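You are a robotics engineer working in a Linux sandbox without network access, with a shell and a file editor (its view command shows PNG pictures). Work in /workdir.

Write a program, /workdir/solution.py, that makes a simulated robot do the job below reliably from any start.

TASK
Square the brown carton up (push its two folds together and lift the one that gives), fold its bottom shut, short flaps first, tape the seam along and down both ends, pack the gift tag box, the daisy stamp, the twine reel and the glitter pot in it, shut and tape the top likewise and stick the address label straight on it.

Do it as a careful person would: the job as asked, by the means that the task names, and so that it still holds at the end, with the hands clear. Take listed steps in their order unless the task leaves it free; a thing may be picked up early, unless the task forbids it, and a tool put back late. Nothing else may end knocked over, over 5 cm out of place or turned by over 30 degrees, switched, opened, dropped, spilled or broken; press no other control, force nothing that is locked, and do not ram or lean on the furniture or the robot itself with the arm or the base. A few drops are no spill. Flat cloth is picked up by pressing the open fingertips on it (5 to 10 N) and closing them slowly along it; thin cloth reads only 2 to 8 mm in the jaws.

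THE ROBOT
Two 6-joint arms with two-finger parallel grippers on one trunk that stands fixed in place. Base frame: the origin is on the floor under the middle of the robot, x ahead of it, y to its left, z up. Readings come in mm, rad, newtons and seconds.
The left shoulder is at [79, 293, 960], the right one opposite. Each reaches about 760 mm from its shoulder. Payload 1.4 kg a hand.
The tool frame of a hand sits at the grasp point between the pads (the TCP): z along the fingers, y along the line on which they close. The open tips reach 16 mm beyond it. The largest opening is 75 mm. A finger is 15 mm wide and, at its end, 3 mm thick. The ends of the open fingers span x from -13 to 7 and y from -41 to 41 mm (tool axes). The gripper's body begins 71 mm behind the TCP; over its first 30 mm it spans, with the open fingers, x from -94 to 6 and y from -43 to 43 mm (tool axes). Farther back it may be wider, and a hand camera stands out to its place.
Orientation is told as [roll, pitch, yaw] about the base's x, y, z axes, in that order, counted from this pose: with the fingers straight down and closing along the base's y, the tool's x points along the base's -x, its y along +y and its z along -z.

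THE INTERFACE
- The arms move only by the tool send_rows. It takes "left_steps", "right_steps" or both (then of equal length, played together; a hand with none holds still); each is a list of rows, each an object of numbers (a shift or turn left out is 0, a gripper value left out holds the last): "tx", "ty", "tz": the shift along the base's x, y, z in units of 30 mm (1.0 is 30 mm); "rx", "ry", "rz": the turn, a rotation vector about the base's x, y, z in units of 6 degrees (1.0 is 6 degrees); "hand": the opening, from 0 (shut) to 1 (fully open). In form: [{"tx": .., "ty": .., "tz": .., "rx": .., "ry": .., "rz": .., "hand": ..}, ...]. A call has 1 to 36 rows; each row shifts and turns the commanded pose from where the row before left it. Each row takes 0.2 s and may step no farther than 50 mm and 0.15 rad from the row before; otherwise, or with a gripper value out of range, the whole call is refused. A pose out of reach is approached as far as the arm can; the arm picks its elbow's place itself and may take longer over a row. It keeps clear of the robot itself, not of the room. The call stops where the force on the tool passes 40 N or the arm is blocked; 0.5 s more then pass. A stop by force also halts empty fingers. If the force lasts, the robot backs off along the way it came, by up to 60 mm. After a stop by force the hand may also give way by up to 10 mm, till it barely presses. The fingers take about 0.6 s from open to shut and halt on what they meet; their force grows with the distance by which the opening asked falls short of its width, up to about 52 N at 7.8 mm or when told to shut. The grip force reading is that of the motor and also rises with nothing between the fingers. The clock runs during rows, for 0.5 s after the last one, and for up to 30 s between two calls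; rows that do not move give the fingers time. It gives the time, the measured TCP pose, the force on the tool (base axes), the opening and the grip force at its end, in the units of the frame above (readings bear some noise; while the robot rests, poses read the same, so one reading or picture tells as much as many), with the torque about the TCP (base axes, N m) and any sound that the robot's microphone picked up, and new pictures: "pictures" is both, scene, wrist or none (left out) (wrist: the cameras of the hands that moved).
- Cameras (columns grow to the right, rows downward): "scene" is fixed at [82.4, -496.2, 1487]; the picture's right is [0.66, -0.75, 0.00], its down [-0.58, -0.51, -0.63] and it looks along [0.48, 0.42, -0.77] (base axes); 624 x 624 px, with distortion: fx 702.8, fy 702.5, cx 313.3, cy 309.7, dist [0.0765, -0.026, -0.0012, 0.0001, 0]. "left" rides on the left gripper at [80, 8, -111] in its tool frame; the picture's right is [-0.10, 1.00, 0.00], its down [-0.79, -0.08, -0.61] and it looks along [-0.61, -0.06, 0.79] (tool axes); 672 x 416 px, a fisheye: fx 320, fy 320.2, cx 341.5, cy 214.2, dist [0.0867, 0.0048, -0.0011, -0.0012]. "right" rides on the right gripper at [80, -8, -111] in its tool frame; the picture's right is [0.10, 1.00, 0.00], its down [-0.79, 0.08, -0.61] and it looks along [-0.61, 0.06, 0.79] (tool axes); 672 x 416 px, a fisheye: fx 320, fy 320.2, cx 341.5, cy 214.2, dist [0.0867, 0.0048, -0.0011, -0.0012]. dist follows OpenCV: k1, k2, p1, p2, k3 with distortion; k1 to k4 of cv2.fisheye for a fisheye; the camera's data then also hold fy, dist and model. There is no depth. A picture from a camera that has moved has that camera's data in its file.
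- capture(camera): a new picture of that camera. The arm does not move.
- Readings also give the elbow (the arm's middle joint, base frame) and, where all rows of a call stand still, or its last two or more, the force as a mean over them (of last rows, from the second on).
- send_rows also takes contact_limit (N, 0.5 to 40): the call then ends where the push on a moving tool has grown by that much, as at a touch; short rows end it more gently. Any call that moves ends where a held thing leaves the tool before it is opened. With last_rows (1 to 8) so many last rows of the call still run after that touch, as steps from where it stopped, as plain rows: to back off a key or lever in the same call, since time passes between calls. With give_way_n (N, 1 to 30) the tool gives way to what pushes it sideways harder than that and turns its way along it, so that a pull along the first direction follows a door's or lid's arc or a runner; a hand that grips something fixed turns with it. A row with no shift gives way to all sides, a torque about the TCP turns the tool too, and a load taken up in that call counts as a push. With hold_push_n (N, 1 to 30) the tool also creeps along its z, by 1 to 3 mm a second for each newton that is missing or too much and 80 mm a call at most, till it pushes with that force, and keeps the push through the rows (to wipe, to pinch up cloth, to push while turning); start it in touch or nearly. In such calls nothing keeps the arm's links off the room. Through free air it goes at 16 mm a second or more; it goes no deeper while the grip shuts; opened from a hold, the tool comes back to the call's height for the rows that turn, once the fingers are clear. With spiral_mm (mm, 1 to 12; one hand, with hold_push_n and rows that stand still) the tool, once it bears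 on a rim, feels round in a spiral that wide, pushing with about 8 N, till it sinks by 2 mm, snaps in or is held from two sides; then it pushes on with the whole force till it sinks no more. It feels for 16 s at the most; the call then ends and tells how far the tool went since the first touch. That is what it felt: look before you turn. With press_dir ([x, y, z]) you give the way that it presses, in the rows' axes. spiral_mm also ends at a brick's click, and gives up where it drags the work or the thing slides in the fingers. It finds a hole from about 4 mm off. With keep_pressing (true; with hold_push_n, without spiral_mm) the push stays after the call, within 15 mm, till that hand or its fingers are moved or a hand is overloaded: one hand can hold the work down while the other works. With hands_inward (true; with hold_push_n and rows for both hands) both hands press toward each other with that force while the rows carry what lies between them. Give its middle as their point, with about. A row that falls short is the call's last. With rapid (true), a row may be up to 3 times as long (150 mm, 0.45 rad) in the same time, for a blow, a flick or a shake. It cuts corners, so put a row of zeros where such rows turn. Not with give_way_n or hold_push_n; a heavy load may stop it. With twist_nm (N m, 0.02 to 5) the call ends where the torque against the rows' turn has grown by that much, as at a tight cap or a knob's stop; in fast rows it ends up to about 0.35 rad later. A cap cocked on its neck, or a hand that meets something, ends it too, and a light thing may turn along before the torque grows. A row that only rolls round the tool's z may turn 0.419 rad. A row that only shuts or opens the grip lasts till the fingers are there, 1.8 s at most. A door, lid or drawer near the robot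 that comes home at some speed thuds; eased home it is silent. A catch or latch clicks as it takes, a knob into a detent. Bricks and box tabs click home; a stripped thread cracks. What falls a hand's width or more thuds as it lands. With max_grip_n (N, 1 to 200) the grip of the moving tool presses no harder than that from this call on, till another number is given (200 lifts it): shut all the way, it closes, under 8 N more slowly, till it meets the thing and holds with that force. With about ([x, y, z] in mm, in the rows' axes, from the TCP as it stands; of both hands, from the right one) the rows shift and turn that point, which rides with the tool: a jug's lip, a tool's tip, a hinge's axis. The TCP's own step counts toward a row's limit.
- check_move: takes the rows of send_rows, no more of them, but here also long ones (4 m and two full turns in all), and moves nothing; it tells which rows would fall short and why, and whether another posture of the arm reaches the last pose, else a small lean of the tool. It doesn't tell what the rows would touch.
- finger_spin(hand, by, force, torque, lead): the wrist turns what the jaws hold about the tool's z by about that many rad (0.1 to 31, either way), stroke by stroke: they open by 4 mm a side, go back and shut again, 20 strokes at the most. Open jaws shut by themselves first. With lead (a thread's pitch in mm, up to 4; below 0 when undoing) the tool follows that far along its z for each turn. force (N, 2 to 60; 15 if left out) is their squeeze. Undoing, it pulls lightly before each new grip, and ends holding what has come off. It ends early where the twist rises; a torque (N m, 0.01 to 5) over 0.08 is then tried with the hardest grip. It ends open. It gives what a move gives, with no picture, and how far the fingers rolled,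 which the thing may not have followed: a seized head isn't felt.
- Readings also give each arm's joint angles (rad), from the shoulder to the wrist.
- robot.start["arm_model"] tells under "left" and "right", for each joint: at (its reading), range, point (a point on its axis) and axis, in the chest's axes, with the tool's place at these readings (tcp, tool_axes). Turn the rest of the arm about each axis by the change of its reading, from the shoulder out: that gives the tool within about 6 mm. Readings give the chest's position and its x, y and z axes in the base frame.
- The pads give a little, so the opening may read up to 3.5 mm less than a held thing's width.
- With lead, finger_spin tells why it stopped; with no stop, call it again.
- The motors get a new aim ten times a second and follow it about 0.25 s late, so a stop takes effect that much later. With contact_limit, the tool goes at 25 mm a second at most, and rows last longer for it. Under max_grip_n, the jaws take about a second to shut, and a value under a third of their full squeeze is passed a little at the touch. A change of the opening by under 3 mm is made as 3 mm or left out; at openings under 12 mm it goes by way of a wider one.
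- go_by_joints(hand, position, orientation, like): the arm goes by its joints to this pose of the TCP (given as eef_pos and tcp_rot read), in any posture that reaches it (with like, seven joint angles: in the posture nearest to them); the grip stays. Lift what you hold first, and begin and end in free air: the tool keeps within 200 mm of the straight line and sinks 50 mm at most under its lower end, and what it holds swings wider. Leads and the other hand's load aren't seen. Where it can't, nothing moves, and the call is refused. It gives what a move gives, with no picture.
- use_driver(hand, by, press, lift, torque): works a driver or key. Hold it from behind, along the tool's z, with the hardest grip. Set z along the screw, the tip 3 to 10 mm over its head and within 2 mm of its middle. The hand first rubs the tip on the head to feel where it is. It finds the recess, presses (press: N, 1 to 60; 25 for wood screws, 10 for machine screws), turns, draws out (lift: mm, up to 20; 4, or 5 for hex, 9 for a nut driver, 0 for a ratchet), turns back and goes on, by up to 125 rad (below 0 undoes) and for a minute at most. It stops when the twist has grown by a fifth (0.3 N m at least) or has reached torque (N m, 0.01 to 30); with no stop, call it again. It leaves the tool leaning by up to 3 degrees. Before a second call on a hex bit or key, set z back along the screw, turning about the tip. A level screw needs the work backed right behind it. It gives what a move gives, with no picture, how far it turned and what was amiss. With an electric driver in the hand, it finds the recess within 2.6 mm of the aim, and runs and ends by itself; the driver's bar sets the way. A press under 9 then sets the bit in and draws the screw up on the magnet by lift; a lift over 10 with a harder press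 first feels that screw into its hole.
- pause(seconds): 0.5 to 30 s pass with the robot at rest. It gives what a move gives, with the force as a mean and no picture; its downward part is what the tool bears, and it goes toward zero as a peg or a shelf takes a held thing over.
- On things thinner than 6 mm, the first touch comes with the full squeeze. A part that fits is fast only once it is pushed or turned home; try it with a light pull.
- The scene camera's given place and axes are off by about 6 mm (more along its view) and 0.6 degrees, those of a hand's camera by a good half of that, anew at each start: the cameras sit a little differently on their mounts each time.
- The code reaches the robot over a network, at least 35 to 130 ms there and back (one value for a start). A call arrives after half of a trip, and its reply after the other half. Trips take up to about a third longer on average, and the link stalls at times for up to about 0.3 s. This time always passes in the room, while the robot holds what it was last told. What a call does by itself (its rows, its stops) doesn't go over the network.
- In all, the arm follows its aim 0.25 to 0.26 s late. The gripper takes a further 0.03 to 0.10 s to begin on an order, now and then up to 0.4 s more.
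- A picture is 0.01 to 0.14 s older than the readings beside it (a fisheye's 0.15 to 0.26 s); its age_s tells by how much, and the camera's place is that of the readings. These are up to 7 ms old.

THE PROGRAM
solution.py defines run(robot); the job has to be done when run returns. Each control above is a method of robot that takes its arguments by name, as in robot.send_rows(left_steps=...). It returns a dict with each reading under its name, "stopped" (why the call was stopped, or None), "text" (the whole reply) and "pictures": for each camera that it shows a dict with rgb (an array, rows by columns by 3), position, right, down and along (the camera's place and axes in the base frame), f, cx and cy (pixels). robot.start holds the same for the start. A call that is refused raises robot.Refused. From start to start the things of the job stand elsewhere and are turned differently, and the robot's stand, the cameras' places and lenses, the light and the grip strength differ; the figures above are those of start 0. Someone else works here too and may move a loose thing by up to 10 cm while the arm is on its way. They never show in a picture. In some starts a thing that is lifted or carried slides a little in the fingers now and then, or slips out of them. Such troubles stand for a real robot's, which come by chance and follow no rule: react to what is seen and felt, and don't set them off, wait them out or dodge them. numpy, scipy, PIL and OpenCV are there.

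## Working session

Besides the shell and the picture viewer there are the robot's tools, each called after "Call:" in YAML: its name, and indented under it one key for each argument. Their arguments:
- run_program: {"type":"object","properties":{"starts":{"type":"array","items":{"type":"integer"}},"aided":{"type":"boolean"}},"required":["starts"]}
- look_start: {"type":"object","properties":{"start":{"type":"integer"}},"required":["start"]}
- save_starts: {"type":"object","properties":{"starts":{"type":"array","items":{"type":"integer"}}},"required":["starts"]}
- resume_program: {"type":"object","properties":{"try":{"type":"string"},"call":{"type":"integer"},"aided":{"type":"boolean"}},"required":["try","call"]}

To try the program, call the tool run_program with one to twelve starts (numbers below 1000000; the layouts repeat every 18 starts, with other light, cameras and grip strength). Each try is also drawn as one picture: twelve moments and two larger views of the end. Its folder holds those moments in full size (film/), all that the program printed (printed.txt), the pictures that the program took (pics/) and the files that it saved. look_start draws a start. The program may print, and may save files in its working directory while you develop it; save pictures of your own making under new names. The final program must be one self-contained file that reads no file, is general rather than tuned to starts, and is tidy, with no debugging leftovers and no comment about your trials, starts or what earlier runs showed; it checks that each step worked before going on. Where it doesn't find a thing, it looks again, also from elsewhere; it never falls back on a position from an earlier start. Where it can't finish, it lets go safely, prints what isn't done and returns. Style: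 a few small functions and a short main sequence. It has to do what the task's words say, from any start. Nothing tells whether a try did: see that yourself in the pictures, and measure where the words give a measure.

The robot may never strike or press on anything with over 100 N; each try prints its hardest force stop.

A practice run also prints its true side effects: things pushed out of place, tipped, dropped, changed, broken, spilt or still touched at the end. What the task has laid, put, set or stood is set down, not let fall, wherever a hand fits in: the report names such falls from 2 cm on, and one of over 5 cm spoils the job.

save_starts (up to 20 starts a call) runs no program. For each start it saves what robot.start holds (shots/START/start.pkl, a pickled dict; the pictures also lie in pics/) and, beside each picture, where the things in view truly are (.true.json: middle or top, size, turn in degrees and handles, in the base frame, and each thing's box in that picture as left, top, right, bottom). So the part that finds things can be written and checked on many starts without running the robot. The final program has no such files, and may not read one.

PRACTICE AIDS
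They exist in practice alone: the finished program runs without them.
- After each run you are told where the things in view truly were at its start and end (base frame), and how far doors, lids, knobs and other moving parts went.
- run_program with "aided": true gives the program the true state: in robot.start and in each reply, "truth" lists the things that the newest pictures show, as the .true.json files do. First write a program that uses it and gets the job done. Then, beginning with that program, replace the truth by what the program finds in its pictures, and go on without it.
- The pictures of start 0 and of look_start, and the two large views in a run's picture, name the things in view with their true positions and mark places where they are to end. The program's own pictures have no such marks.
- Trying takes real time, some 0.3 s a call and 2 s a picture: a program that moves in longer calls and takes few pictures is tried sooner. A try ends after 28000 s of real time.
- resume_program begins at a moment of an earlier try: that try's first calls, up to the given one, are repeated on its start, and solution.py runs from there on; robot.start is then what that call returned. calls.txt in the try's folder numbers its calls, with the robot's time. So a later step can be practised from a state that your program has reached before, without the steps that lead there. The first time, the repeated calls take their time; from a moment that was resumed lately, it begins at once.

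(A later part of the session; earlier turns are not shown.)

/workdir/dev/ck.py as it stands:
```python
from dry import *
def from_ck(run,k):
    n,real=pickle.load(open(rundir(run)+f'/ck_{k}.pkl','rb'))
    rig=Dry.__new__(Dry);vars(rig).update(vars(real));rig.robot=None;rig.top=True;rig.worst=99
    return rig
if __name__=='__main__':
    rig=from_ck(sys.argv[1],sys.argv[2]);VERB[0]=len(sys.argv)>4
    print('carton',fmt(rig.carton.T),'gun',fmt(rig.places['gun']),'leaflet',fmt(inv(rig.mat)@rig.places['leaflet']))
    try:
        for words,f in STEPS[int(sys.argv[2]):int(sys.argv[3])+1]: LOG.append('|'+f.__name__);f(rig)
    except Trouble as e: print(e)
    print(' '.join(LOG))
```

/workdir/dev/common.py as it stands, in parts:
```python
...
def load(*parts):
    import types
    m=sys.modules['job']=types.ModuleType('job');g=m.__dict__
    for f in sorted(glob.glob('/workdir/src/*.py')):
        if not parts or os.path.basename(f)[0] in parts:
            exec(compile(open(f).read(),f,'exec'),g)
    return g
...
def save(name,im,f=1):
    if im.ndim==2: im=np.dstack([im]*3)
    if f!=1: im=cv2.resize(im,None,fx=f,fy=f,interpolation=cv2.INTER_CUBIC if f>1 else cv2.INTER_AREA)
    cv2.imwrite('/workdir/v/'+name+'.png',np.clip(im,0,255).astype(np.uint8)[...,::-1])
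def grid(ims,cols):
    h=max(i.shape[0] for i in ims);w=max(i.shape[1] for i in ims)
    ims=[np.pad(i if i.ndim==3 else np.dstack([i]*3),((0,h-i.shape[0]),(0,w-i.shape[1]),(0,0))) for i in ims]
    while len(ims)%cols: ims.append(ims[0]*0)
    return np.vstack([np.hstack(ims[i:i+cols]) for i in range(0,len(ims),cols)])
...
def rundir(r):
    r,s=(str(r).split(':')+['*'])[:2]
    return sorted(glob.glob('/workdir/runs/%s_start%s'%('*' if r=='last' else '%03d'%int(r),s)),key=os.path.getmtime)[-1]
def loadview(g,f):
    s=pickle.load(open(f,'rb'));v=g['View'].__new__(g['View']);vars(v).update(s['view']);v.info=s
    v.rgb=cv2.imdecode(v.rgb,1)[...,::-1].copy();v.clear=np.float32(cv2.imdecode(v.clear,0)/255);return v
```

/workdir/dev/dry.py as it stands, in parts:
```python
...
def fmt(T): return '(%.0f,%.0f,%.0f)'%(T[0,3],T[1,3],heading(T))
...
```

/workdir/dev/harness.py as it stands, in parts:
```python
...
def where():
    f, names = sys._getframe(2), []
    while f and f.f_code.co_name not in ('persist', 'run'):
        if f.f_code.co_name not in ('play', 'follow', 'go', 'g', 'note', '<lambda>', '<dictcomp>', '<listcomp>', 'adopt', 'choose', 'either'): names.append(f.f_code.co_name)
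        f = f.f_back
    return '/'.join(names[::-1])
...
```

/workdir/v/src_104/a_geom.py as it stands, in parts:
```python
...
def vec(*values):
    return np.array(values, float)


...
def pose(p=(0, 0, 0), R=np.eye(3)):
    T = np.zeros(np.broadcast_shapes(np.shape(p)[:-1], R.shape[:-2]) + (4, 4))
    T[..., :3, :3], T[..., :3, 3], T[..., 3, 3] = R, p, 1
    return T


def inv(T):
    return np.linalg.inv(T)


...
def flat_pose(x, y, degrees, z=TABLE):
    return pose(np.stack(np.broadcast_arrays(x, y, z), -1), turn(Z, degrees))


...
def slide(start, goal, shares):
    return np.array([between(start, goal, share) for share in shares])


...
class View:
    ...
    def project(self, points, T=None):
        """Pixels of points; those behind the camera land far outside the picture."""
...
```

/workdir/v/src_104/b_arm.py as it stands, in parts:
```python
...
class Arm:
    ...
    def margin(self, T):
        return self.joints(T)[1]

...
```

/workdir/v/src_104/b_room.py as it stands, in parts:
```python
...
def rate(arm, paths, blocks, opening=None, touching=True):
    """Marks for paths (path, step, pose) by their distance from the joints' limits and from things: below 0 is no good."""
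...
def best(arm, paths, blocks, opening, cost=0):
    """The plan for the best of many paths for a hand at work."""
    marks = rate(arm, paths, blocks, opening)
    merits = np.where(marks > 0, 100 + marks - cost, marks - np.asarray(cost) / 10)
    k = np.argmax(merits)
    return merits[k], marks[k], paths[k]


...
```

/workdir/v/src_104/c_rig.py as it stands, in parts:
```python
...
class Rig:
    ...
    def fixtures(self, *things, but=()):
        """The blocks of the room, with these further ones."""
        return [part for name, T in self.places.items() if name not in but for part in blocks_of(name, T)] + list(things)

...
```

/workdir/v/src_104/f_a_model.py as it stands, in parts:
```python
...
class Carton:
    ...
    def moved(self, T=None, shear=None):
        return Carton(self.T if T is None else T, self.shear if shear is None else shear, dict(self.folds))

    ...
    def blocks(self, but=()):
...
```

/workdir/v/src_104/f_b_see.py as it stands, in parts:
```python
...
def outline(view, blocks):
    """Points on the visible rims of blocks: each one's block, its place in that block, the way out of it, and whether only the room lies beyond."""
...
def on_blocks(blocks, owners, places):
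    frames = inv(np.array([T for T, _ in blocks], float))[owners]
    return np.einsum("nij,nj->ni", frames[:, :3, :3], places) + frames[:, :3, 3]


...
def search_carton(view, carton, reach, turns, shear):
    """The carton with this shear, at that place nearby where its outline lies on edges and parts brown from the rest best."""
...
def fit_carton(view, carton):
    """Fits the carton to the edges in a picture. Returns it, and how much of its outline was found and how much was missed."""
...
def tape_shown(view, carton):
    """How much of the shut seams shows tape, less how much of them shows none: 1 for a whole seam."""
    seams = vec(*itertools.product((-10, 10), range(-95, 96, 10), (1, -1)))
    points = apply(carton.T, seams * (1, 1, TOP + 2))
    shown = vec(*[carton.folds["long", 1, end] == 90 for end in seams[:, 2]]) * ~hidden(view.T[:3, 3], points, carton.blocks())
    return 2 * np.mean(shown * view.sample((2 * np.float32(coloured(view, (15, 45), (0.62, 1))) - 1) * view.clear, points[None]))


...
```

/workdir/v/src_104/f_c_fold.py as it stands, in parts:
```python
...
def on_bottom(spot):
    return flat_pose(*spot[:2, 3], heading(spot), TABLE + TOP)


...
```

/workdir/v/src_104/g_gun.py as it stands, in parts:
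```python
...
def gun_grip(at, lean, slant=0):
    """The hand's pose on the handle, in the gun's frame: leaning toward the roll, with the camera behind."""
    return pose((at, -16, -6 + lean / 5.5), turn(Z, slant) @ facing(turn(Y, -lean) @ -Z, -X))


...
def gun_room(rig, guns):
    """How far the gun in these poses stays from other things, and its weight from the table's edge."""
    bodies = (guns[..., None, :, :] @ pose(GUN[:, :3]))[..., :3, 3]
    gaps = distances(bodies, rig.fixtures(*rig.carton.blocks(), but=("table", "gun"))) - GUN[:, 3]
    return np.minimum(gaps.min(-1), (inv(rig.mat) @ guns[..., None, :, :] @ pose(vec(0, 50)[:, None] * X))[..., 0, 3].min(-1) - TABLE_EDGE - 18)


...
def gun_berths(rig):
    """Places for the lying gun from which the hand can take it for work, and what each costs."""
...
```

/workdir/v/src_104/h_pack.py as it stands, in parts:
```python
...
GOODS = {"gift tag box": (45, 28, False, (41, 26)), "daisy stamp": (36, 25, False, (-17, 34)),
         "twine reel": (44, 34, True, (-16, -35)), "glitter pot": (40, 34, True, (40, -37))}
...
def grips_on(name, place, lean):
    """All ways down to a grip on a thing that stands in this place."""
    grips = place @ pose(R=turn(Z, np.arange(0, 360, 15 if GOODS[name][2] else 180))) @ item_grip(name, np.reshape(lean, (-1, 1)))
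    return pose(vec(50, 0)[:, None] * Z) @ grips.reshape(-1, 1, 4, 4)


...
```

```bash
cd /workdir/dev; cat > t5.py <<'E'
from ck import *
d=rundir(sys.argv[1]);rig=from_ck(sys.argv[1],6)
v=pickle.load(open(glob.glob(d+'/v_%04d_*.pkl'%int(sys.argv[2]))[0],'rb'))
rig.carton=v['carton'];rig.places=v['places']
if 'place' in v: rig.places['gun']=v['place']
print('carton',fmt(rig.carton.T),'gun',fmt(rig.places['gun']),'mat',fmt(rig.mat))
places,costs=gun_berths(rig)
print(len(places),[fmt(p)+'%.0f'%c for p,c in zip(places,costs)])
start=rig.places['gun'];arm=rig.right;shares=vec(0,0,0,0.33,0.67,1,1,1)
options=vec(*itertools.product((-70,-95,-120),(0,15,30,45),[0]),*itertools.product((-138,-147),(45,55,60),(0,-12,-24,-36)))
by_end=options[:,0]<-125
grips=np.array([gun_grip(at,lean,slant*(shares==0))@pose(-(10+lean)*vec(1,0,0,0,0,0,0,0.7)[:,None]*Z) for at,lean,slant in options])
lifts=pose(np.where(by_end[:,None],vec(45,-3,-3,-3,-3,-3,-3,40),vec(45,0,8,8,8,8,0,40))[...,None]*Z)
guns=np.array([slide(start,place,shares) for place in places])
P=lifts@guns[:,None]@grips
m=arm.margin(P)
print('room',gun_room(rig,guns[:,3:6]).min(1).round())
for j,o in enumerate(options):
    k=m[:,j].min(1).argmax()
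    if m[k,j].min()>-0.15: print(o,fmt(places[k]),m[k,j].round(2),rate(arm,P[k:k+1,j],rig.fixtures(*rig.carton.blocks(),but=['gun']),0.8).round(1))
E
python3 t5.py 104:95 328; python3 t5.py 104:95 315 | tail -n +3; python3 t5.py 104:95 376 | tail -n +4
```

```text
carton (468,132,73) gun (680,-31,15) mat (583,240,45)
2 ['(611,-76,81)0', '(642,-104,-51)4']
room [22. 15.]
[-70.  45.   0.] (611,-76,81) [ 0.95  0.68  0.67  0.8   0.57  0.04  0.05 -0.  ] [-52.7]
[-95.  30.   0.] (611,-76,81) [ 0.41  0.35  0.34  0.48  0.3  -0.09 -0.08 -0.15] [-61.1]
[-95.  45.   0.] (611,-76,81) [1.19 0.92 0.92 1.04 0.71 0.07 0.08 0.01] [-1.6]
[-120.   30.    0.] (611,-76,81) [ 0.65  0.59  0.58  0.71  0.46 -0.03 -0.03 -0.1 ] [-58.5]
[-120.   45.    0.] (611,-76,81) [1.28 1.17 1.17 1.24 0.85 0.09 0.1  0.02] [-1.3]
[-138.   45.    0.] (611,-76,81) [1.19 1.23 1.23 1.24 0.91 0.11 0.11 0.01] [-1.6]
[-138.   45.  -12.] (611,-76,81) [1.22 1.22 1.22 1.24 0.91 0.11 0.11 0.01] [-1.6]
[-138.   45.  -24.] (611,-76,81) [1.05 1.08 1.08 1.24 0.91 0.11 0.11 0.01] [-1.6]
[-138.   45.  -36.] (611,-76,81) [0.91 0.94 0.94 1.24 0.91 0.11 0.11 0.01] [-1.6]
[-138.   55.    0.] (611,-76,81) [0.93 1.01 1.01 1.03 0.76 0.14 0.14 0.03] [-0.7]
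[-138.   55.  -12.] (611,-76,81) [1.   1.08 1.08 1.03 0.76 0.14 0.14 0.03] [-0.7]
[-138.   55.  -24.] (611,-76,81) [0.92 0.98 0.98 1.03 0.76 0.14 0.14 0.03] [-0.7]
[-138.   55.  -36.] (611,-76,81) [0.75 0.81 0.81 1.03 0.76 0.14 0.14 0.03] [-0.7]
[-138.   60.    0.] (611,-76,81) [0.81 0.84 0.84 0.86 0.69 0.15 0.15 0.02] [-1.4]
[-138.   60.  -12.] (611,-76,81) [0.89 0.91 0.91 0.86 0.69 0.15 0.15 0.02] [-1.4]
[-138.   60.  -24.] (611,-76,81) [0.85 0.93 0.93 0.86 0.69 0.15 0.15 0.02] [-1.4]
[-138.   60.  -36.] (611,-76,81) [0.67 0.74 0.74 0.86 0.69 0.15 0.15 0.02] [-1.4]
[-147.   45.    0.] (611,-76,81) [1.14 1.26 1.26 1.23 0.9  0.11 0.11 0.01] [-1.9]
[-147.   45.  -12.] (611,-76,81) [1.2  1.24 1.24 1.23 0.9  0.11 0.11 0.01] [-1.9]
[-147.   45.  -24.] (611,-76,81) [1.05 1.08 1.08 1.23 0.9  0.11 0.11 0.01] [-1.9]
[-147.   45.  -36.] (611,-76,81) [0.91 0.94 0.94 1.23 0.9  0.11 0.11 0.01] [-1.9]
[-147.   55.    0.] (611,-76,81) [0.89 0.98 0.98 1.01 0.75 0.14 0.14 0.01] [-1.6]
[-147.   55.  -12.] (611,-76,81) [0.96 1.06 1.06 1.01 0.75 0.14 0.14 0.01] [-1.6]
[-147.   55.  -24.] (611,-76,81) [0.91 0.97 0.97 1.01 0.75 0.14 0.14 0.01] [-1.6]
[-147.   55.  -36.] (611,-76,81) [0.74 0.81 0.81 1.01 0.75 0.14 0.14 0.01] [-1.6]
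[-147.   60.    0.] (611,-76,81) [ 0.77  0.81  0.81  0.84  0.68  0.14  0.14 -0.01] [-52.8]
[-147.   60.  -12.] (611,-76,81) [ 0.85  0.89  0.89  0.84  0.68  0.14  0.14 -0.01] [-52.8]
[-147.   60.  -24.] (611,-76,81) [ 0.84  0.93  0.93  0.84  0.68  0.14  0.14 -0.01] [-52.8]
[-147.   60.  -36.] (611,-76,81) [ 0.66  0.74  0.74  0.84  0.68  0.14  0.14 -0.01] [-52.8]
room [22. 15.]
[-138.   45.  -36.] (611,-76,81) [ 0.16 -0.14 -0.14 -0.12  0.03  0.11  0.11  0.01] [-60.7]
[-138.   55.    0.] (611,-76,81) [ 0.22 -0.1  -0.1   0.11  0.19  0.14  0.14  0.03] [-58.1]
[-138.   55.  -12.] (611,-76,81) [0.48 0.07 0.07 0.11 0.19 0.14 0.14 0.03] [-0.7]
[-138.   55.  -24.] (611,-76,81) [0.63 0.16 0.16 0.11 0.19 0.14 0.14 0.03] [-0.7]
[-138.   55.  -36.] (611,-76,81) [0.67 0.19 0.19 0.11 0.19 0.14 0.14 0.03] [-0.7]
[-138.   60.    0.] (611,-76,81) [0.42 0.03 0.03 0.22 0.26 0.15 0.15 0.02] [-1.4]
[-138.   60.  -12.] (611,-76,81) [0.7  0.2  0.2  0.22 0.26 0.15 0.15 0.02] [-1.4]
[-138.   60.  -24.] (611,-76,81) [0.86 0.3  0.3  0.22 0.26 0.15 0.15 0.02] [-1.4]
[-138.   60.  -36.] (611,-76,81) [0.91 0.32 0.32 0.22 0.26 0.15 0.15 0.02] [-1.4]
[-147.   45.  -24.] (611,-76,81) [ 0.2  -0.09 -0.09 -0.07  0.06  0.11  0.11  0.01] [-57.6]
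[-147.   45.  -36.] (611,-76,81) [ 0.23 -0.06 -0.06 -0.07  0.06  0.11  0.11  0.01] [-56.7]
[-147.   55.    0.] (611,-76,81) [ 0.28 -0.03 -0.03  0.16  0.21  0.14  0.14  0.01] [-54.2]
[-147.   55.  -12.] (611,-76,81) [0.54 0.14 0.14 0.16 0.21 0.14 0.14 0.01] [-1.6]
[-147.   55.  -24.] (611,-76,81) [0.7  0.23 0.23 0.16 0.21 0.14 0.14 0.01] [-1.6]
[-147.   55.  -36.] (611,-76,81) [0.74 0.26 0.26 0.16 0.21 0.14 0.14 0.01] [-1.6]
[-147.   60.    0.] (611,-76,81) [ 0.48  0.09  0.09  0.26  0.28  0.14  0.14 -0.01] [-52.8]
[-147.   60.  -12.] (611,-76,81) [ 0.76  0.27  0.27  0.26  0.28  0.14  0.14 -0.01] [-52.8]
[-147.   60.  -24.] (611,-76,81) [ 0.93  0.37  0.37  0.26  0.28  0.14  0.14 -0.01] [-52.8]
[-147.   60.  -36.] (611,-76,81) [ 0.98  0.4   0.4   0.26  0.28  0.14  0.14 -0.01] [-52.8]
[-70.  45.   0.] (611,-76,81) [ 1.23  0.99  0.99  0.81  0.48  0.04  0.05 -0.  ] [-52.7]
[-95.  30.   0.] (611,-76,81) [ 0.71  0.67  0.66  0.52  0.25 -0.09 -0.08 -0.15] [-61.1]
[-95.  45.   0.] (611,-76,81) [1.24 1.21 1.22 0.99 0.59 0.07 0.08 0.01] [-1.6]
[-120.   30.    0.] (611,-76,81) [ 0.93  0.9   0.89  0.7   0.37 -0.03 -0.03 -0.1 ] [-58.5]
[-120.   45.    0.] (611,-76,81) [1.15 1.25 1.25 1.02 0.68 0.09 0.1  0.02] [-1.3]
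[-138.   45.    0.] (611,-76,81) [1.07 1.18 1.18 1.   0.75 0.11 0.11 0.01] [-1.6]
[-138.   45.  -12.] (611,-76,81) [1.02 1.14 1.14 1.   0.75 0.11 0.11 0.01] [-1.6]
[-138.   45.  -24.] (611,-76,81) [1.01 1.13 1.13 1.   0.75 0.11 0.11 0.01] [-1.6]
[-138.   45.  -36.] (611,-76,81) [1.05 1.16 1.16 1.   0.75 0.11 0.11 0.01] [-1.6]
[-138.   55.    0.] (611,-76,81) [0.84 0.98 0.98 0.88 0.67 0.14 0.14 0.03] [-0.7]
[-138.   55.  -12.] (611,-76,81) [0.77 0.91 0.91 0.88 0.67 0.14 0.14 0.03] [-0.7]
[-138.   55.  -24.] (611,-76,81) [0.76 0.9  0.9  0.88 0.67 0.14 0.14 0.03] [-0.7]
[-138.   55.  -36.] (611,-76,81) [0.81 0.96 0.96 0.88 0.67 0.14 0.14 0.03] [-0.7]
[-138.   60.    0.] (611,-76,81) [0.73 0.81 0.81 0.82 0.59 0.15 0.15 0.02] [-1.4]
[-138.   60.  -12.] (611,-76,81) [0.66 0.74 0.74 0.82 0.59 0.15 0.15 0.02] [-1.4]
[-138.   60.  -24.] (611,-76,81) [0.65 0.73 0.73 0.82 0.59 0.15 0.15 0.02] [-1.4]
[-138.   60.  -36.] (611,-76,81) [0.71 0.79 0.79 0.82 0.59 0.15 0.15 0.02] [-1.4]
[-147.   45.    0.] (611,-76,81) [1.03 1.13 1.13 1.   0.78 0.11 0.11 0.01] [-1.9]
[-147.   45.  -12.] (611,-76,81) [0.98 1.1  1.1  1.   0.78 0.11 0.11 0.01] [-1.9]
[-147.   45.  -24.] (611,-76,81) [0.97 1.09 1.09 1.   0.78 0.11 0.11 0.01] [-1.9]
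[-147.   45.  -36.] (611,-76,81) [1.01 1.12 1.12 1.   0.78 0.11 0.11 0.01] [-1.9]
[-147.   55.    0.] (611,-76,81) [0.8  0.96 0.96 0.87 0.66 0.14 0.14 0.01] [-1.6]
[-147.   55.  -12.] (611,-76,81) [0.74 0.89 0.89 0.87 0.66 0.14 0.14 0.01] [-1.6]
[-147.   55.  -24.] (611,-76,81) [0.73 0.88 0.88 0.87 0.66 0.14 0.14 0.01] [-1.6]
[-147.   55.  -36.] (611,-76,81) [0.78 0.93 0.93 0.87 0.66 0.14 0.14 0.01] [-1.6]
[-147.   60.    0.] (611,-76,81) [ 0.7   0.79  0.79  0.81  0.58  0.14  0.14 -0.01] [-52.8]
[-147.   60.  -12.] (611,-76,81) [ 0.62  0.71  0.71  0.81  0.58  0.14  0.14 -0.01] [-52.8]
[-147.   60.  -24.] (611,-76,81) [ 0.61  0.7   0.7   0.81  0.58  0.14  0.14 -0.01] [-52.8]
[-147.   60.  -36.] (611,-76,81) [ 0.67  0.76  0.76  0.81  0.58  0.14  0.14 -0.01] [-52.8]
```

```bash
cd /workdir; cat src/h_pack.py src/i_label.py; for s in 55:495:550 61:530:560 76:625:650; do IFS=: read a b c <<< $s; W=200 ./lg.sh 104:$a $b $c | grep -v "CHECKP\|approach\| [lr] \[\|fit" | cut -c1-170 | head -22; done
```

```text
# ---------------------------------------------------------------- the goods

# Name: width, height, whether it is round, and its place on the carton's floor.
GOODS = {"gift tag box": (45, 28, False, (41, 26)), "daisy stamp": (36, 25, False, (-17, 34)),
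         "twine reel": (44, 34, True, (-16, -35)), "glitter pot": (40, 34, True, (40, -37))}
PAD, FLOOR = vec(-3, 0, 7), -45.5


def item_grip(name, lean):
    """The hand's pose on a thing, in the thing's frame, leaning so that the camera rises."""
    R = turn(Y, lean) @ DOWN
    return pose((GOODS[name][1] - 8) * Z - R @ PAD, R)


def wide_open(name):
    return (GOODS[name][0] + 24) / 75


def plan_stowing(rig, arm, name):
    """How to lean the hand on a thing, and its way down into the carton, which is hardly longer than the hand."""
    carton, (width, _, _, (x, y)) = rig.carton, GOODS[name]
    options = vec(*itertools.product(range(5, 31, 5), (90, -90), (-10, -5, 0, 5, 10), range(-12, 21, 4), (3, 7)))
    lean, side, yaw, tilt, drop = options.T[..., None]
    shares, heights = vec(0, 0.4, 1, 1, 1), vec(160, 110, 70, 35, 0) + drop + width / 2 * np.abs(np.sin(np.radians(tilt)))
    places = pose(vec(0, y, FLOOR) + x * shares[:, None] * X + heights[..., None] * Z, turn(Y, -tilt * shares - 8 * (1 - shares)) @ turn(Z, side + yaw))
    paths = carton.T @ places @ item_grip(name, lean)
    inside = [part for other, T in rig.packed.items() for part in blocks_of(other, carton.T @ T)]
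    marks = rate(arm, paths, rig.fixtures(*carton.blocks(), *inside), (width + 4) / 75, touching=False)
    at_once = np.isin(lean[:, 0], [each for each in range(5, 31, 5) if plan_pick(rig, arm, name, rig.places[name], each)[1] > 1])
    k = np.argmax(np.where(marks > 0, marks - drop[:, 0] / 12 + at_once, marks - 9))
    note("stow", name, options[k])
    return lean[k, 0], rig.adopt(arm, 0, marks[k] + 1, paths[k])


def grips_on(name, place, lean):
    """All ways down to a grip on a thing that stands in this place."""
    grips = place @ pose(R=turn(Z, np.arange(0, 360, 15 if GOODS[name][2] else 180))) @ item_grip(name, np.reshape(lean, (-1, 1)))
    return pose(vec(50, 0)[:, None] * Z) @ grips.reshape(-1, 1, 4, 4)


def plan_pick(rig, arm, name, place, lean):
    return best(arm, grips_on(name, place, lean), rig.fixtures(*rig.carton.blocks(), but=[name]), wide_open(name))


def pick(rig, arm, name, lean):
    way = reach_for(rig, arm, name, lambda place: rig.adopt(arm, *plan_pick(rig, arm, name, place, lean)), wide_open(name))
    rig.move({arm: way[1]}, speed=12, within=1.5)
    rig.grip({arm: 0}, rows=7, max_grip_n=20)
    note("width", name, arm.width)
    rig.expect(abs(arm.width + 1 - GOODS[name][0]) < 4, f"the fingers missed the {name}")
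    arm.load, arm.grip, arm.taken_at, arm.held = name, inv(rig.places.pop(name)) @ way[1], way[1], vec([*PAD[:2], 14, 30])
    rig.move({arm: way[0]}, speed=12)


def carry(rig, arm, way):
    """Takes the thing in a hand to the start of a way, and down it."""
    rig.travel(arm, way[0], speed=30, within=2)
    for T in way[1:]:
        rig.move({arm: T}, speed=10, within=2)
    rig.expect(abs(arm.width + 1 - GOODS[arm.load][0]) < 4, f"the {arm.load} has slipped")


def pass_on(rig, arm, name, lean):
    """The hand that gets at a thing best sets it down on the mat where this one can take it with this lean."""
    leans, room = vec(-30, -15, 0, 15, 30, 45), rig.fixtures(*rig.carton.blocks(), but=[name])
    firsts = {each: vec(*[plan_pick(rig, each, name, rig.places[name], slant)[1] for slant in leans]) for each in rig.arms}
    giver = max(rig.arms, key=lambda each: firsts[each].max())
    spots = np.array([rig.mat @ flat_pose(x, y, yaw, 0) for x in range(-165, 61, 25) for y in range(-185, 191, 25) for yaw in range(0, 360, 30)])
    spots = spots[(distances(spots[:, :3, 3] + 15 * Z, rig.fixtures(*rig.carton.blocks(), but=[name, "table"])) > 55)
                  & (np.linalg.norm(spots[:, :3, 3] - giver.base, axis=1) < 680)]
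    takes = rate(arm, np.array([grips_on(name, spot, lean)[0] for spot in spots]), room, wide_open(name))
    takes = takes.reshape(-1, 2, 6).max(1).repeat(2, 0).ravel()
    lays = pose(vec(50, 2)[:, None] * Z) @ (spots @ item_grip(name, leans[:, None]))[:, :, None]
    marks = np.minimum(np.minimum(rate(giver, lays.reshape(-1, 2, 4, 4), room, wide_open(name)).reshape(len(leans), -1), takes), firsts[giver][:, None] - np.abs(leans)[:, None] / 100)
    i, j = np.unravel_index(marks.argmax(), marks.shape)
    way = rig.adopt(giver, 0, marks[i, j], lays[i, j])
    rig.rest(rig.other(giver))
    pick(rig, giver, name, leans[i])
    carry(rig, giver, way)
    set_free(rig, giver, wide_open(name), way[0])


def pack(rig, arm, name):
    lean, way = plan_stowing(rig, arm, name)
    if plan_pick(rig, arm, name, rig.places[name], lean)[1] < 0.5:
        pass_on(rig, arm, name, lean)
    rig.rest(rig.other(arm))
    pick(rig, arm, name, lean)
    carry(rig, arm, way)
    snap(rig, "down")
    arm.unload()
    rig.grip({arm: (GOODS[name][0] + 7) / 75}, max_grip_n=200)
    rig.packed[name] = pose((*GOODS[name][3], FLOOR), turn(Z, 90))
    rig.go({arm: way[-2::-1]}, speed=12)


# ---------------------------------------------------------------- the label

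LABEL, PINCHED = vec(57, 38), 13
LABEL_PLACE = pose((31, 0, TOP), turn(Z, -90))


def label_ways(frames, tips, dips):
    """Paths of the fingertips through points of a label's frames, jaws above and below it, and what each costs."""
    options = vec(*itertools.product(dips, (0, -15, 15), (1, -1)))
    axes = np.array([turn(Y, dip) @ turn(Z, yaw) @ facing(X, side * Y) for dip, yaw, side in options])
    return frames @ tip_at(tips, axes[:, None]), options[:, 0] / 6 + np.abs(options[:, 1]) / 8


def plan_label(rig):
    """The left hand's way to peel the label off its feeder, and its way to lay it on the far half of the top, far end first."""
    arm, end = rig.left, (PINCHED - LABEL[0]) * X
    things = rig.fixtures(*rig.carton.blocks(), but=["label"])
    arc = LABEL[0] * X + turn(Y, vec(50, 50, 35, 20, 10, 3, 3)) @ (end - (LABEL[0] - 2) * X) + vec([0, 0, 20], *[[0, 0, 0]] * 5, [-45, 0, 12])
    takes = label_ways(rig.places["feeder"], end + vec([-35, 0, 6], [1, 0, 6], [-5, 0, 35], [-15, 0, 90]), range(10, 56, 5))
    lays = label_ways(rig.carton.T @ LABEL_PLACE, arc, range(25, 66, 5))
    pairs = [[best(arm, paths[k::6], things, opening, costs[k::6]) for (paths, costs), opening in ((takes, 0.45), (lays, 0.1))] for k in range(6)]
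    return [rig.adopt(arm, *plan) for plan in max(pairs, key=lambda pair: pair[0][0] + pair[1][0])]


def lay_label(rig):
    left = rig.left
    rig.grip({left: 0.45})
    for _ in range(3):
        place = rig.places["label"] = rig.places["feeder"]
        take, lay = plan_label(rig)
        rig.travel(left, take[0], within=1.5)
        if not find(rig, "feeder") or within(place, rig.places["feeder"], 5, 4):
            break
    snap(rig, "label", left)
    rig.move({left: take[1]}, speed=8, within=1.5)
    rig.grip({left: 0}, rows=6)
    note("label width", left.width)
    del rig.places["label"]
    rig.go({left: take[2:]}, speed=6)
    left.held = vec([0, 0, 50, 40], [0, 0, 90, 45])
    rig.travel(left, lay[0], speed=25, within=2)
    left.unload()
    snap(rig, "over")
    rig.go({left: lay[1:-1]}, speed=6)
    press_top(rig, rig.right, vec([LABEL_PLACE[0, 3], -10, 0]), 8, arm_blocks(left))
    rig.grip({left: 0.12})
    rig.move({left: lay[-1]}, speed=5)
    for arm in rig.arms:
        lift_off(rig, arm)


def smooth_down(rig, place):
    """Presses the fingertips on the label all over, place by place."""
    spots = vec(*[(x * (1 if y else -1), y, 0) for y in (-26, 0, 26) for x in np.linspace(48, -48, 7)])
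    paths = touch(apply(place, spots), Z, STEEP[:, None])[0]
    arm, plan = rig.either({arm: best(arm, paths, rig.around(arm), 0, 8 * STEEP[:, 2, 2]) for arm in rig.arms})
    rig.grip({arm: 0})
    rig.travel(arm, pose(12 * Z) @ plan[0], within=2)
    rig.go({arm: [goal for T in plan for goal in (pose(9 * Z) @ T, pose(9 * Z) @ T, T, *[(T, -9 * Z)] * 3, T, pose(9 * Z) @ T)]}, speed=20)
    lift_off(rig, arm)
/workdir/runs/104_start55
[497] pinched [2.7]
[503] located [434.8 -136.6 793 ] shear 0.8 moved [3.1 1 ] err [13.1 -10.5 1 ] -0.8 tilt 90 flaps [0 0 0 0] lb90 bb90 fb90 lw89
[503] plan right 104.5 10.0 pack_goods/shift/hold
[508] pinched [2.7]
[514] located [423 -212.3 793 ] shear 3.3 moved [4.1 0.9] err [10.6 -7.7 1 ] -0.8 tilt 90 flaps [0 0 0 0] lb90 bb90 fb90 lw89
[515] located [422.9 -212.3 793 ] shear 3.3 moved [0.1 0.1] err [10.5 -7.8 1 ] -0.9 tilt 90 flaps [0 0 0 0] lb90 bb90 fb90 lw89
[516] find gift tag box scene score 0.00 moved [127 26.7] err [-100.9 -65.1] -31.2
[516] stow gift tag box [15 -90 -5 16 7]
[516] plan right 0 4.0 pack_goods/pack/plan_stowing
[516] plan left 0 6.6 pack_goods/pack/pass_on
[518] plan left 106.8 6.8 pack_goods/pack/pass_on/pick/reach_for
[524] find gift tag box hand score 0.75 moved [31.6 2.4] err [12.3 -7.4] -3.0
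[524] plan left -5.3 -5.3 pack_goods/pack/pass_on/pick/reach_for
[524] TROUBLE the left hand cannot get at its work persist/pack_goods/pack/pass_on/pick/reach_for/<lambda>/adopt
[525] [489 -200 792] -89.0 90 lb90 fb90 lw89 trouble
[532] located [422.9 -212.5 793 ] shear 3.5 moved [0.2 0.2] err [10.6 -8 1 ] -1.2 tilt 90 flaps [0 0 0 0] 
[532] TROUBLE there is no place where the hands can do the work persist/pack_goods/rehearsed/rehearsed
[533] [489 -200 792] -89.0 90 trouble
[540] located [423.1 -212.6 793 ] shear 3.6 moved [0.2 0.1] err [10.7 -8.1 1 ] -1.2 tilt 90 flaps [0 0 0 0] 
[540] TROUBLE there is no place where the hands can do the work persist/pack_goods/rehearsed/rehearsed
[541] [489 -200 792] -89.0 90 trouble
/workdir/runs/104_start61
[530] width gift tag box 44.0
[546] [490 -215 792] -91.0 90 fb90 lb91 bb90 rb90 lw88 down
[549] located [419.8 -219.8 793 ] shear 2.1 moved [0.6 0.3] err [6.5 -3.2 1 ] 0.1 tilt 90 flaps [0 0 0 0] lb90 bb90 fb90 lw88
[550] find daisy stamp scene score 0.50 moved [156 21.7] err [164.4 28.4] -20.5
[550] stow daisy stamp [20 -90 0 4 7]
[550] plan right 0 3.6 pack_goods/pack/plan_stowing
[550] plan left 0 -17.0 pack_goods/pack/pass_on
[550] TROUBLE the left hand cannot get at its work persist/pack_goods/pack/pass_on/adopt
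[551] [490 -215 792] -91.0 90 lb90 bb90 fb90 lw88 trouble
[558] located [420.2 -219.8 793 ] shear 2.3 moved [0.4 0.4] err [6.9 -3.6 1 ] -0.3 tilt 90 flaps [0 0 0 0] 
[559] located [420.2 -219.8 793 ] shear 2.3 moved [0 0] err [6.9 -3.5 1 ] -0.3 tilt 90 flaps [0 0 0 0] 
[560] find daisy stamp scene score 0.65 moved [156.1 19.8] err [11.4 -2.8] -0.7
[560] stow daisy stamp [20 -90 0 4 7]
[560] plan right 0 3.6 pack_goods/pack/plan_stowing
[560] plan left 0 5.1 pack_goods/pack/pass_on
/workdir/runs/104_start76
[628] find twine reel hand score 0.23 moved [59.5 0 ] err [-140 64] -0.1
[629] find twine reel scene score 0.33 moved [42.5 0 ] err [-100.1 102.2] -0.1
[632] find twine reel scene score 0.19 moved [145.2 0 ] err [11.1 177 ] -0.1
[632] plan left 130.9 12.1 pack_goods/pack/pick/reach_for/seek
[635] find twine reel hand score 0.83 moved [95.8 0 ] err [-6.6 3.5] -0.1
[636] plan right -17.4 -17.4 pack_goods/pack/pick/reach_for
[636] TROUBLE the right hand cannot get at its work persist/pack_goods/pack/pick/reach_for/<lambda>/adopt
[637] [527 -247 792] -95.0 90 trouble
[644] located [443.6 -238.4 793 ] shear 2.8 moved [1 0.3] err [-6.7 5.3 1 ] -0.2 tilt 90 flaps [0 0 0 0] 
[645] located [443.6 -238.5 793 ] shear 2.8 moved [0.1 0 ] err [-6.7 5.2 1 ] -0.2 tilt 90 flaps [0 0 0 0] 
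[646] find twine reel scene score 0.20 moved [152.9 0 ] err [18.4 -147.3] -0.1
[646] stow twine reel [15 90 -5 4 7]
[646] plan right 0 2.1 pack_goods/pack/plan_stowing
[646] plan right 0 4.3 pack_goods/pack/pass_on
[647] plan right 104.6 4.6 pack_goods/pack/pass_on/pick/reach_for
```

```bash
cd /workdir/dev; python3 sheet.py 104:55 524,532 0,0,624,624 620 2; cat > t6.py <<'E'
from ck import *
d=rundir('104:55');rig=from_ck('104:55',9)
v=pickle.load(open(glob.glob(d+'/v_0532_*.pkl')[0],'rb'))
rig.carton=v['seen'];rig.places=v['places']
T=inv(rig.places['tray'])
for n in GOODS: print(n,fmt(T@rig.places[n]),fmt(rig.places[n]))
name='gift tag box'
for but in ([name],[name,'tray'],[name,'daisy stamp'],[name,'twine reel'],[name,'glitter pot'],[name,'feeder','label']):
  for op in (24,14):
    print(but,op,[ '%.1f'%best(rig.left,grips_on(name,rig.places[name],l),rig.fixtures(*rig.carton.blocks(),but=but),(45+op)/75)[1] for l in (-30,-15,0,15,30,45)])
E
python3 t6.py
```

```text
/workdir/runs/104_start55 2
gift tag box (7,28,87) (354,201,88)
daisy stamp (-47,-49,91) (301,124,91)
twine reel (-46,35,90) (302,207,90)
glitter pot (40,-54,90) (388,120,90)
['gift tag box'] 24 ['-9.4', '-6.9', '-5.3', '-4.8', '-9.1', '-11.7']
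['gift tag box'] 14 ['-8.6', '-6.9', '-5.3', '-4.8', '-8.0', '-10.9']
['gift tag box', 'tray'] 24 ['-9.4', '-6.9', '-5.3', '-4.8', '-9.1', '-11.7']
['gift tag box', 'tray'] 14 ['-8.6', '-6.9', '-5.3', '-4.8', '-8.0', '-10.9']
['gift tag box', 'daisy stamp'] 24 ['-9.4', '-6.9', '-5.3', '-4.8', '-9.1', '-11.7']
['gift tag box', 'daisy stamp'] 14 ['-8.6', '-6.9', '-5.3', '-4.8', '-8.0', '-10.9']
['gift tag box', 'twine reel'] 24 ['6.1', '6.6', '6.9', '6.1', '4.7', '-2.8']
['gift tag box', 'twine reel'] 14 ['6.1', '6.6', '6.9', '6.1', '4.7', '-2.8']
['gift tag box', 'glitter pot'] 24 ['-9.4', '-6.9', '-5.3', '-4.8', '-5.4', '-11.7']
['gift tag box', 'glitter pot'] 14 ['-8.6', '-6.9', '-5.3', '-4.8', '-5.4', '-10.9']
['gift tag box', 'feeder', 'label'] 24 ['-9.4', '-6.9', '-5.3', '-4.8', '-9.1', '-11.7']
['gift tag box', 'feeder', 'label'] 14 ['-8.6', '-6.9', '-5.3', '-4.8', '-8.0', '-10.9']
```

View /workdir/v/a.png

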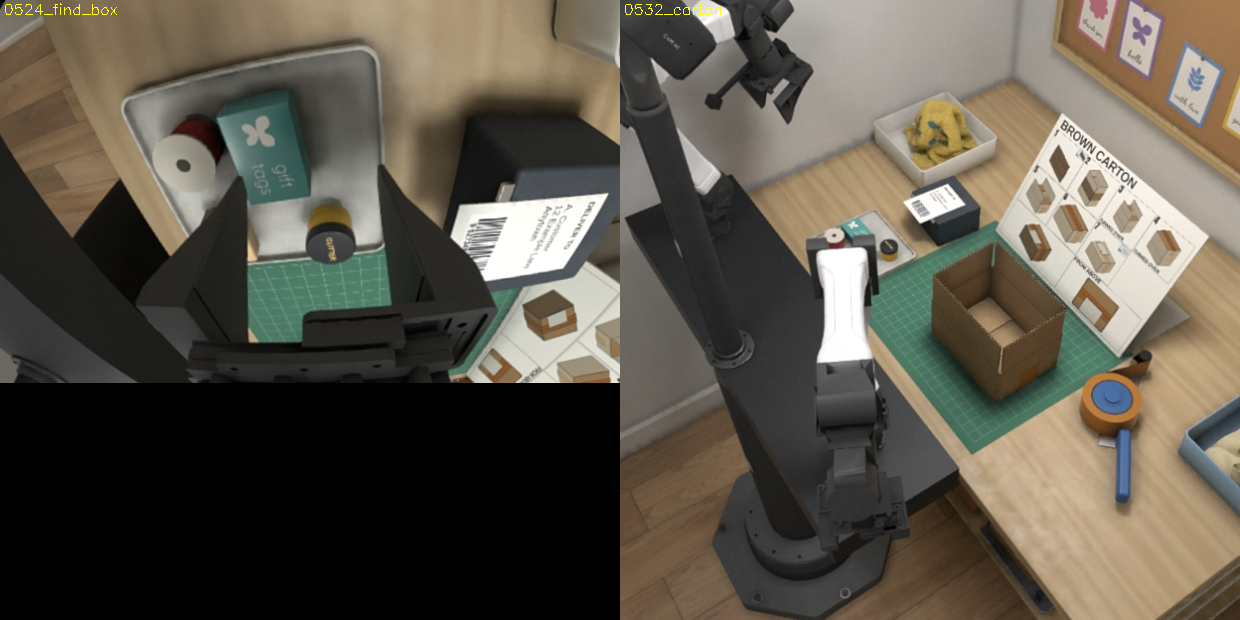

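```bash
cd /workdir; grep CHECKP runs/104_start83/log.txt | awk '{printf "%s:%s t=%d real=%d cpu=%d | ", $1,$3,$5,$7,$9}'; echo; grep -c capture runs/104_start83/trace.txt; grep -c "snap/look" runs/104_start83/trace.txt; wc -l runs/104_start83/trace.txt; cat src/e_find.py | sed -n '1,/^def find_leaflet/p'; cat build.sh; sed -n '/^def tan/,/^$/p;/^def coloured/,/^$/p' src/*.py
```

```text
[0]:0 t=0 real=0 cpu=1 | [59]:1 t=100 real=174 cpu=18 | [67]:2 t=100 real=190 cpu=20 | [108]:3 t=211 real=357 cpu=42 | [123]:4 t=253 real=442 cpu=53 | [140]:5 t=305 real=553 cpu=68 | [231]:6 t=510 real=935 cpu=96 | [321]:7 t=682 real=1247 cpu=125 | [413]:8 t=846 real=1590 cpu=135 | [453]:9 t=926 real=1743 cpu=151 | [658]:10 t=1386 real=2539 cpu=237 | [743]:11 t=1565 real=2815 cpu=266 | [813]:12 t=1697 real=3023 cpu=287 | [911]:13 t=1859 real=3329 cpu=297 | [960]:14 t=2015 real=3529 cpu=303 | [987]:15 t=2065 real=3591 cpu=311 | 
160
30
987 runs/104_start83/trace.txt


# ---------------------------------------------------------------- finding things by their colours and shapes

def box(x0, x1, y0, y1):
    return vec([x0, y0], [x1, y0], [x1, y1], [x0, y1])


def disc(radius, at=(0, 0)):
    return at + radius * turn(Z, np.arange(0, 360, 10))[:, :2, 0]


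def coloured(view, hues=(0, 360), saturations=(0, 1), values=(0, 1), gaps=1):
    """The pixels of a colour, with gaps of so many pixels closed."""
    h, s, v = hsv(view.rgb)
    mask = ((h - hues[0]) % 360 <= hues[1] - hues[0]) & (s >= saturations[0]) & (s <= saturations[1]) & (v >= values[0]) & (v <= values[1])
    return cv2.morphologyEx(np.uint8(mask), cv2.MORPH_CLOSE, cv2.getStructuringElement(cv2.MORPH_ELLIPSE, (int(gaps) | 1,) * 2)) > 0


def darker(view, reach):
    """The pixels that are much darker than most within so many pixels."""
    light = view.rgb.max(2)
    return light < 0.75 * cv2.medianBlur(light, 2 * int(reach / 2) + 3)


def layers_of(name, view, scale):
    """A thing as layers from the bottom up, each (the pixels of its colour if it has one, bottom, top, outline). Scale is in pixels a mm."""
    if name == "gun":
        blue, orange = coloured(view, (195, 290), (0.1, 1), (0.12, 1)), coloured(view, (12, 45), (0.55, 1), (0.25, 1))
        return [(blue, 14, 14, box(-153, -20, -28, -4)), (orange, -24, 24, disc(54, (37, 12))), (blue, 27, 27, disc(37, (37, 12)))]
    if name == "feeder":
        return [(coloured(view, saturations=(0, 0.5), values=(0, 0.4)), -70, -5, box(-30, 82, -55, 55)), *layers_of("label", view, scale)]
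    if name == "label":
        return [(coloured(view, saturations=(0, 0.2), values=(0.55, 1), gaps=12 * scale), 0, 0, box(-57, 57, -38, 38))]
    if name == "tray":
        return [(tan(view) + green(view) == 0, 6, 6, box(-90, 90, -90, 90))]
    if name == "gift tag box":
        return [(coloured(view, (165, 200), (0.22, 1), (0.12, 1), 16 * scale), 0, 28, box(-35, 35, -22.5, 22.5))]
    if name == "daisy stamp":
        return [(coloured(view, (15, 55), (0.2, 0.7), (0.36, 1)), 4, 25, box(-25, 25, -18, 18)), (coloured(view, (-60, 90), values=(0, 0.38)), 25, 25, disc(12))]
    if name == "twine reel":
        return [(coloured(view, (-25, 14), (0.45, 1), (0.1, 1)), 2, 32, disc(18.5)), (None, 33, 34, disc(22)), (darker(view, 20 * scale), 34, 34, disc(4.8))]
    return [(coloured(view, (30, 60), (0.62, 1), (0.2, 1)), 0, 23, disc(19)), (coloured(view, (0, 360), (0, 0.25), (0, 0.4), 9 * scale), 23, 34, disc(20))]


def stamps_of(parts, size, rim):
    """Patterns for layers, each given as polygons and hiding those after it: positive inside it, negative on a rim around it."""
    ring, drawn, stamps = cv2.getStructuringElement(cv2.MORPH_ELLIPSE, (2 * rim + 1,) * 2), np.zeros((size, size), np.uint8), []
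    for polygons in parts:
        above = drawn.copy()
        for polygon in polygons:
            cv2.fillPoly(drawn, [np.int32(16 * polygon)], 1, shift=4)
        shape = np.float32(drawn - above)
        inner, outer = shape - 0.7 * cv2.erode(shape, ring), cv2.dilate(shape, ring) - shape
        stamps.append((inner / (inner.sum() + 1) - outer / (outer.sum() + 1)) * np.sqrt(inner.sum()))
    return stamps


def match(view, name, guess, reach, angles, step, rim=8):
    """The pose near a guess in which a thing fits a picture best, and how well it fits where it is not hidden: 1 is perfect."""
    eye = apply(inv(guess), view.T[:3, 3])
    layers = layers_of(name, view, view.focal[0] / np.linalg.norm(eye))[::-1]
    level = layers[0][2]
    slices = [[eye[:2] + (outline @ turn(Z, angle)[:2, :2].T - eye[:2]) * ((eye[2] - level) / (eye[2] - np.linspace(bottom, top, 12)))[:, None, None]
               for _, bottom, top, outline in layers] for angle in angles]
    size = int((max(np.abs(part).max() for parts in slices for part in parts) + rim) / step) + 1
    span = step * np.arange(-size - int(reach / step), size + int(reach / step) + 1)
    telling = [k for k, layer in enumerate(layers) if layer[0] is not None]
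    charts = np.array([view.rectify((2 * layers[k][0].astype(np.float32) - 1) * view.clear, guess @ pose(level * Z), span, span) for k in telling])
    stamps = np.array([stamps_of([part / step + size for part in parts], 2 * size + 1, int(rim / step)) for parts in slices])[:, telling]
    scores = np.array([sum(cv2.matchTemplate(*pair, cv2.TM_CCORR) for pair in zip(charts, each)) / np.abs(each).sum() for each in stamps])
    scores -= np.abs(angles)[:, None, None] / 3000
    top = np.unravel_index(scores.argmax(), scores.shape)
    nearby = tuple(slice(max(i - 3, 0), i + 4) for i in top)
    k, row, column = np.array(ndimage.center_of_mass(np.maximum(scores[nearby] - scores[top] + 0.02, 0))) + [part.start for part in nearby]
    products = stamps[top[0]] * charts[:, top[1]:top[1] + 2 * size + 1, top[2]:top[2] + 2 * size + 1]
    shown = np.abs(products[-1]).sum() >= 0.25 * np.abs(stamps[top[0], -1]).sum()
    place = guess @ flat_pose(span[size] + step * column, span[size] + step * row, np.interp(k, range(len(angles)), angles), 0)
    return place, shown * products.sum() / max(np.abs(products).sum(), 0.6 * np.abs(stamps[top[0]]).sum())


def spot(view, name, guess, reach=150):
    """Searches a picture for a thing, first widely and then finely. If it fits badly, the picture is tried lighter and darker."""
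    widest, fits = {"twine reel": 0, "glitter pot": 0, "gift tag box": 90, "daisy stamp": 90}.get(name, 40), []
    for gain in (1, 1.55, 0.75):
        shown = copy.copy(view)
        shown.tint(gain)
        place, _ = match(shown, name, guess, reach, np.arange(-widest, widest + 1, 5), 2)
        fits.append(match(shown, "label" if name == "feeder" else name, place, 8, np.arange(-6, 7) if widest else [0], 0.8))
        if fits[-1][1] > 0.62:
            break
    return max(fits, key=lambda fit: fit[1])


def find_leaflet(view, mat):
#!/bin/bash
# usage: build.sh experiment [checkpoint file]
cd /workdir; cat src/[a-y]*.py dev/harness.py $1 > solution.py
if [ -n "$2" ]; then echo "CK = '$(base64 -w0 $2)'" >> solution.py; grep "CHECKPOINT $(basename $2 .pkl | cut -c4-) " $(dirname $2)/log.txt; else echo "CK = ''" >> solution.py; fi
python3 -m py_compile solution.py
def tan(view):
    h, s, v = hsv(view.rgb)
    return ((h > 15) & (h < 55) & (s > 0.2) & (v > 0.15)).astype(np.float32)

def coloured(view, hues=(0, 360), saturations=(0, 1), values=(0, 1), gaps=1):
    """The pixels of a colour, with gaps of so many pixels closed."""
    h, s, v = hsv(view.rgb)
    mask = ((h - hues[0]) % 360 <= hues[1] - hues[0]) & (s >= saturations[0]) & (s <= saturations[1]) & (v >= values[0]) & (v <= values[1])
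    return cv2.morphologyEx(np.uint8(mask), cv2.MORPH_CLOSE, cv2.getStructuringElement(cv2.MORPH_ELLIPSE, (int(gaps) | 1,) * 2)) > 0
```

```bash
cd /workdir/dev; cat > t7.py <<'E'
from common import *
g=load();globals().update({k:v for k,v in g.items() if k[:2]!='__'})
g['note']=lambda *a:None
ims=[]
for r,n in (('104:60',417),('104:63',448),('104:55',434),('104:76',434),('104:66',455),('104:83',440),('104:70',407),('104:61',473)):
    d=rundir(r);v=loadview(g,glob.glob(d+'/v_%04d_carton.pkl'%n)[0]);c=v.info['carton']
    before=pickle.load(open(d+'/ck_8.pkl','rb'))[1].carton
    spot=flat_pose(*c.T[:2,3],np.degrees(np.arctan2(-c.T[1,1],-c.T[0,1]))-90,78)
    hyp=[c,before,c.moved(on_bottom(spot))]
    out=[]
    for h in hyp:
        f=fit_carton(v,search_carton(v,h,114,range(-36,37,6),h.shear))
        out.append('%s %d %d tape %.2f'%(f[0].T[:3,3].round(),f[1],f[2],tape_shown(v,f[0])))
        if len(ims)<6:
            im=v.rgb.copy();b=f[0].blocks();o,p,_,_=outline(v,b)
            for px in v.project(on_blocks(b,o,p)): cv2.circle(im,tuple(map(int,px)),1,(0,255,255),-1)
            ims.append(im[130:530,130:530])
    print(r,' | '.join(out),flush=True)
save('a',grid(ims,3))
E
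python3 t7.py
```

```text
104:60 [ 453. -106.  818.] 207 53 tape -1.00 | [470. -86. 867.] 183 62 tape 0.00 | [470. -86. 793.] 189 50 tape 0.00
104:63 [ 455. -111.  818.] 216 43 tape -1.00 | [472. -91. 867.] 208 52 tape 0.00 | [472. -91. 793.] 200 43 tape 0.00
104:55 [ 446. -109.  819.] 236 34 tape -1.00 | [462. -90. 867.] 222 23 tape 0.00 | [459. -88. 793.] 187 37 tape 0.00
104:76 [ 452. -121.  818.] 160 59 tape -1.00 | [ 470. -106.  867.] 215 43 tape 0.00 | [ 471. -104.  793.] 142 60 tape 0.00
104:66 [463. -43. 819.] 225 31 tape -1.00 | [476. -21. 867.] 219 36 tape 0.00 | [475. -21. 793.] 215 50 tape 0.00
104:83 [ 463. -152.  818.] 190 37 tape 1.00 | [ 480. -127.  867.] 188 79 tape 0.00 | [ 477. -130.  793.] 168 47 tape 0.00
104:70 [ 456. -196.  818.] 232 18 tape 1.00 | [ 472. -182.  867.] 139 134 tape 0.00 | [ 472. -177.  793.] 190 41 tape 0.00
104:61 [ 467. -177.  818.] 234 33 tape 1.00 | [ 484. -158.  867.] 157 107 tape 0.00 | [ 485. -158.  793.] 175 49 tape 0.00
```

View /workdir/v/a.png

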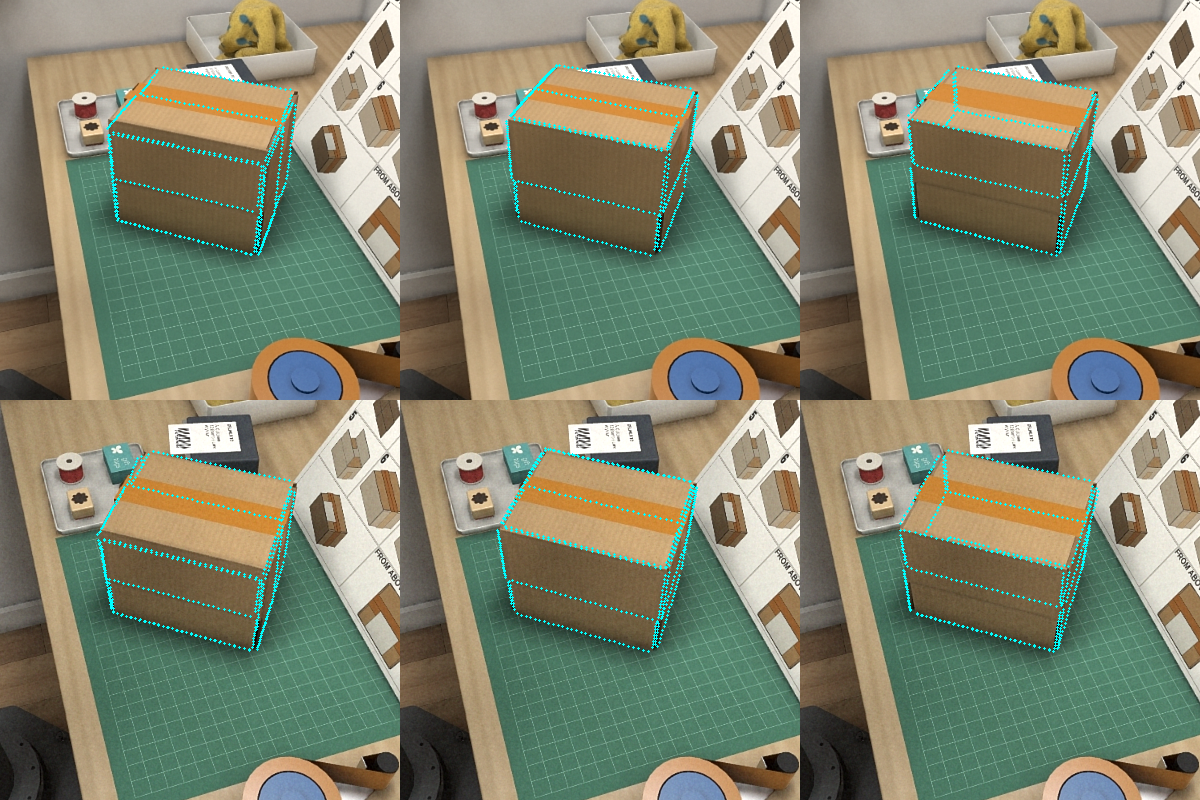

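```bash
cd /workdir; python3 - <<'E'
import sys; sys.path.insert(0,'/workdir/dev')
from ed import *
S='/workdir/src/'
import inspect; print(inspect.getsource(sub))
E
```

```text
def sub(f,a,b,n=1):
    f='/workdir/src/'+f if '/' not in f else f
    s=open(f).read(); assert s.count(a)==n,(f,a,s.count(a)); open(f,'w').write(s.replace(a,b))
```

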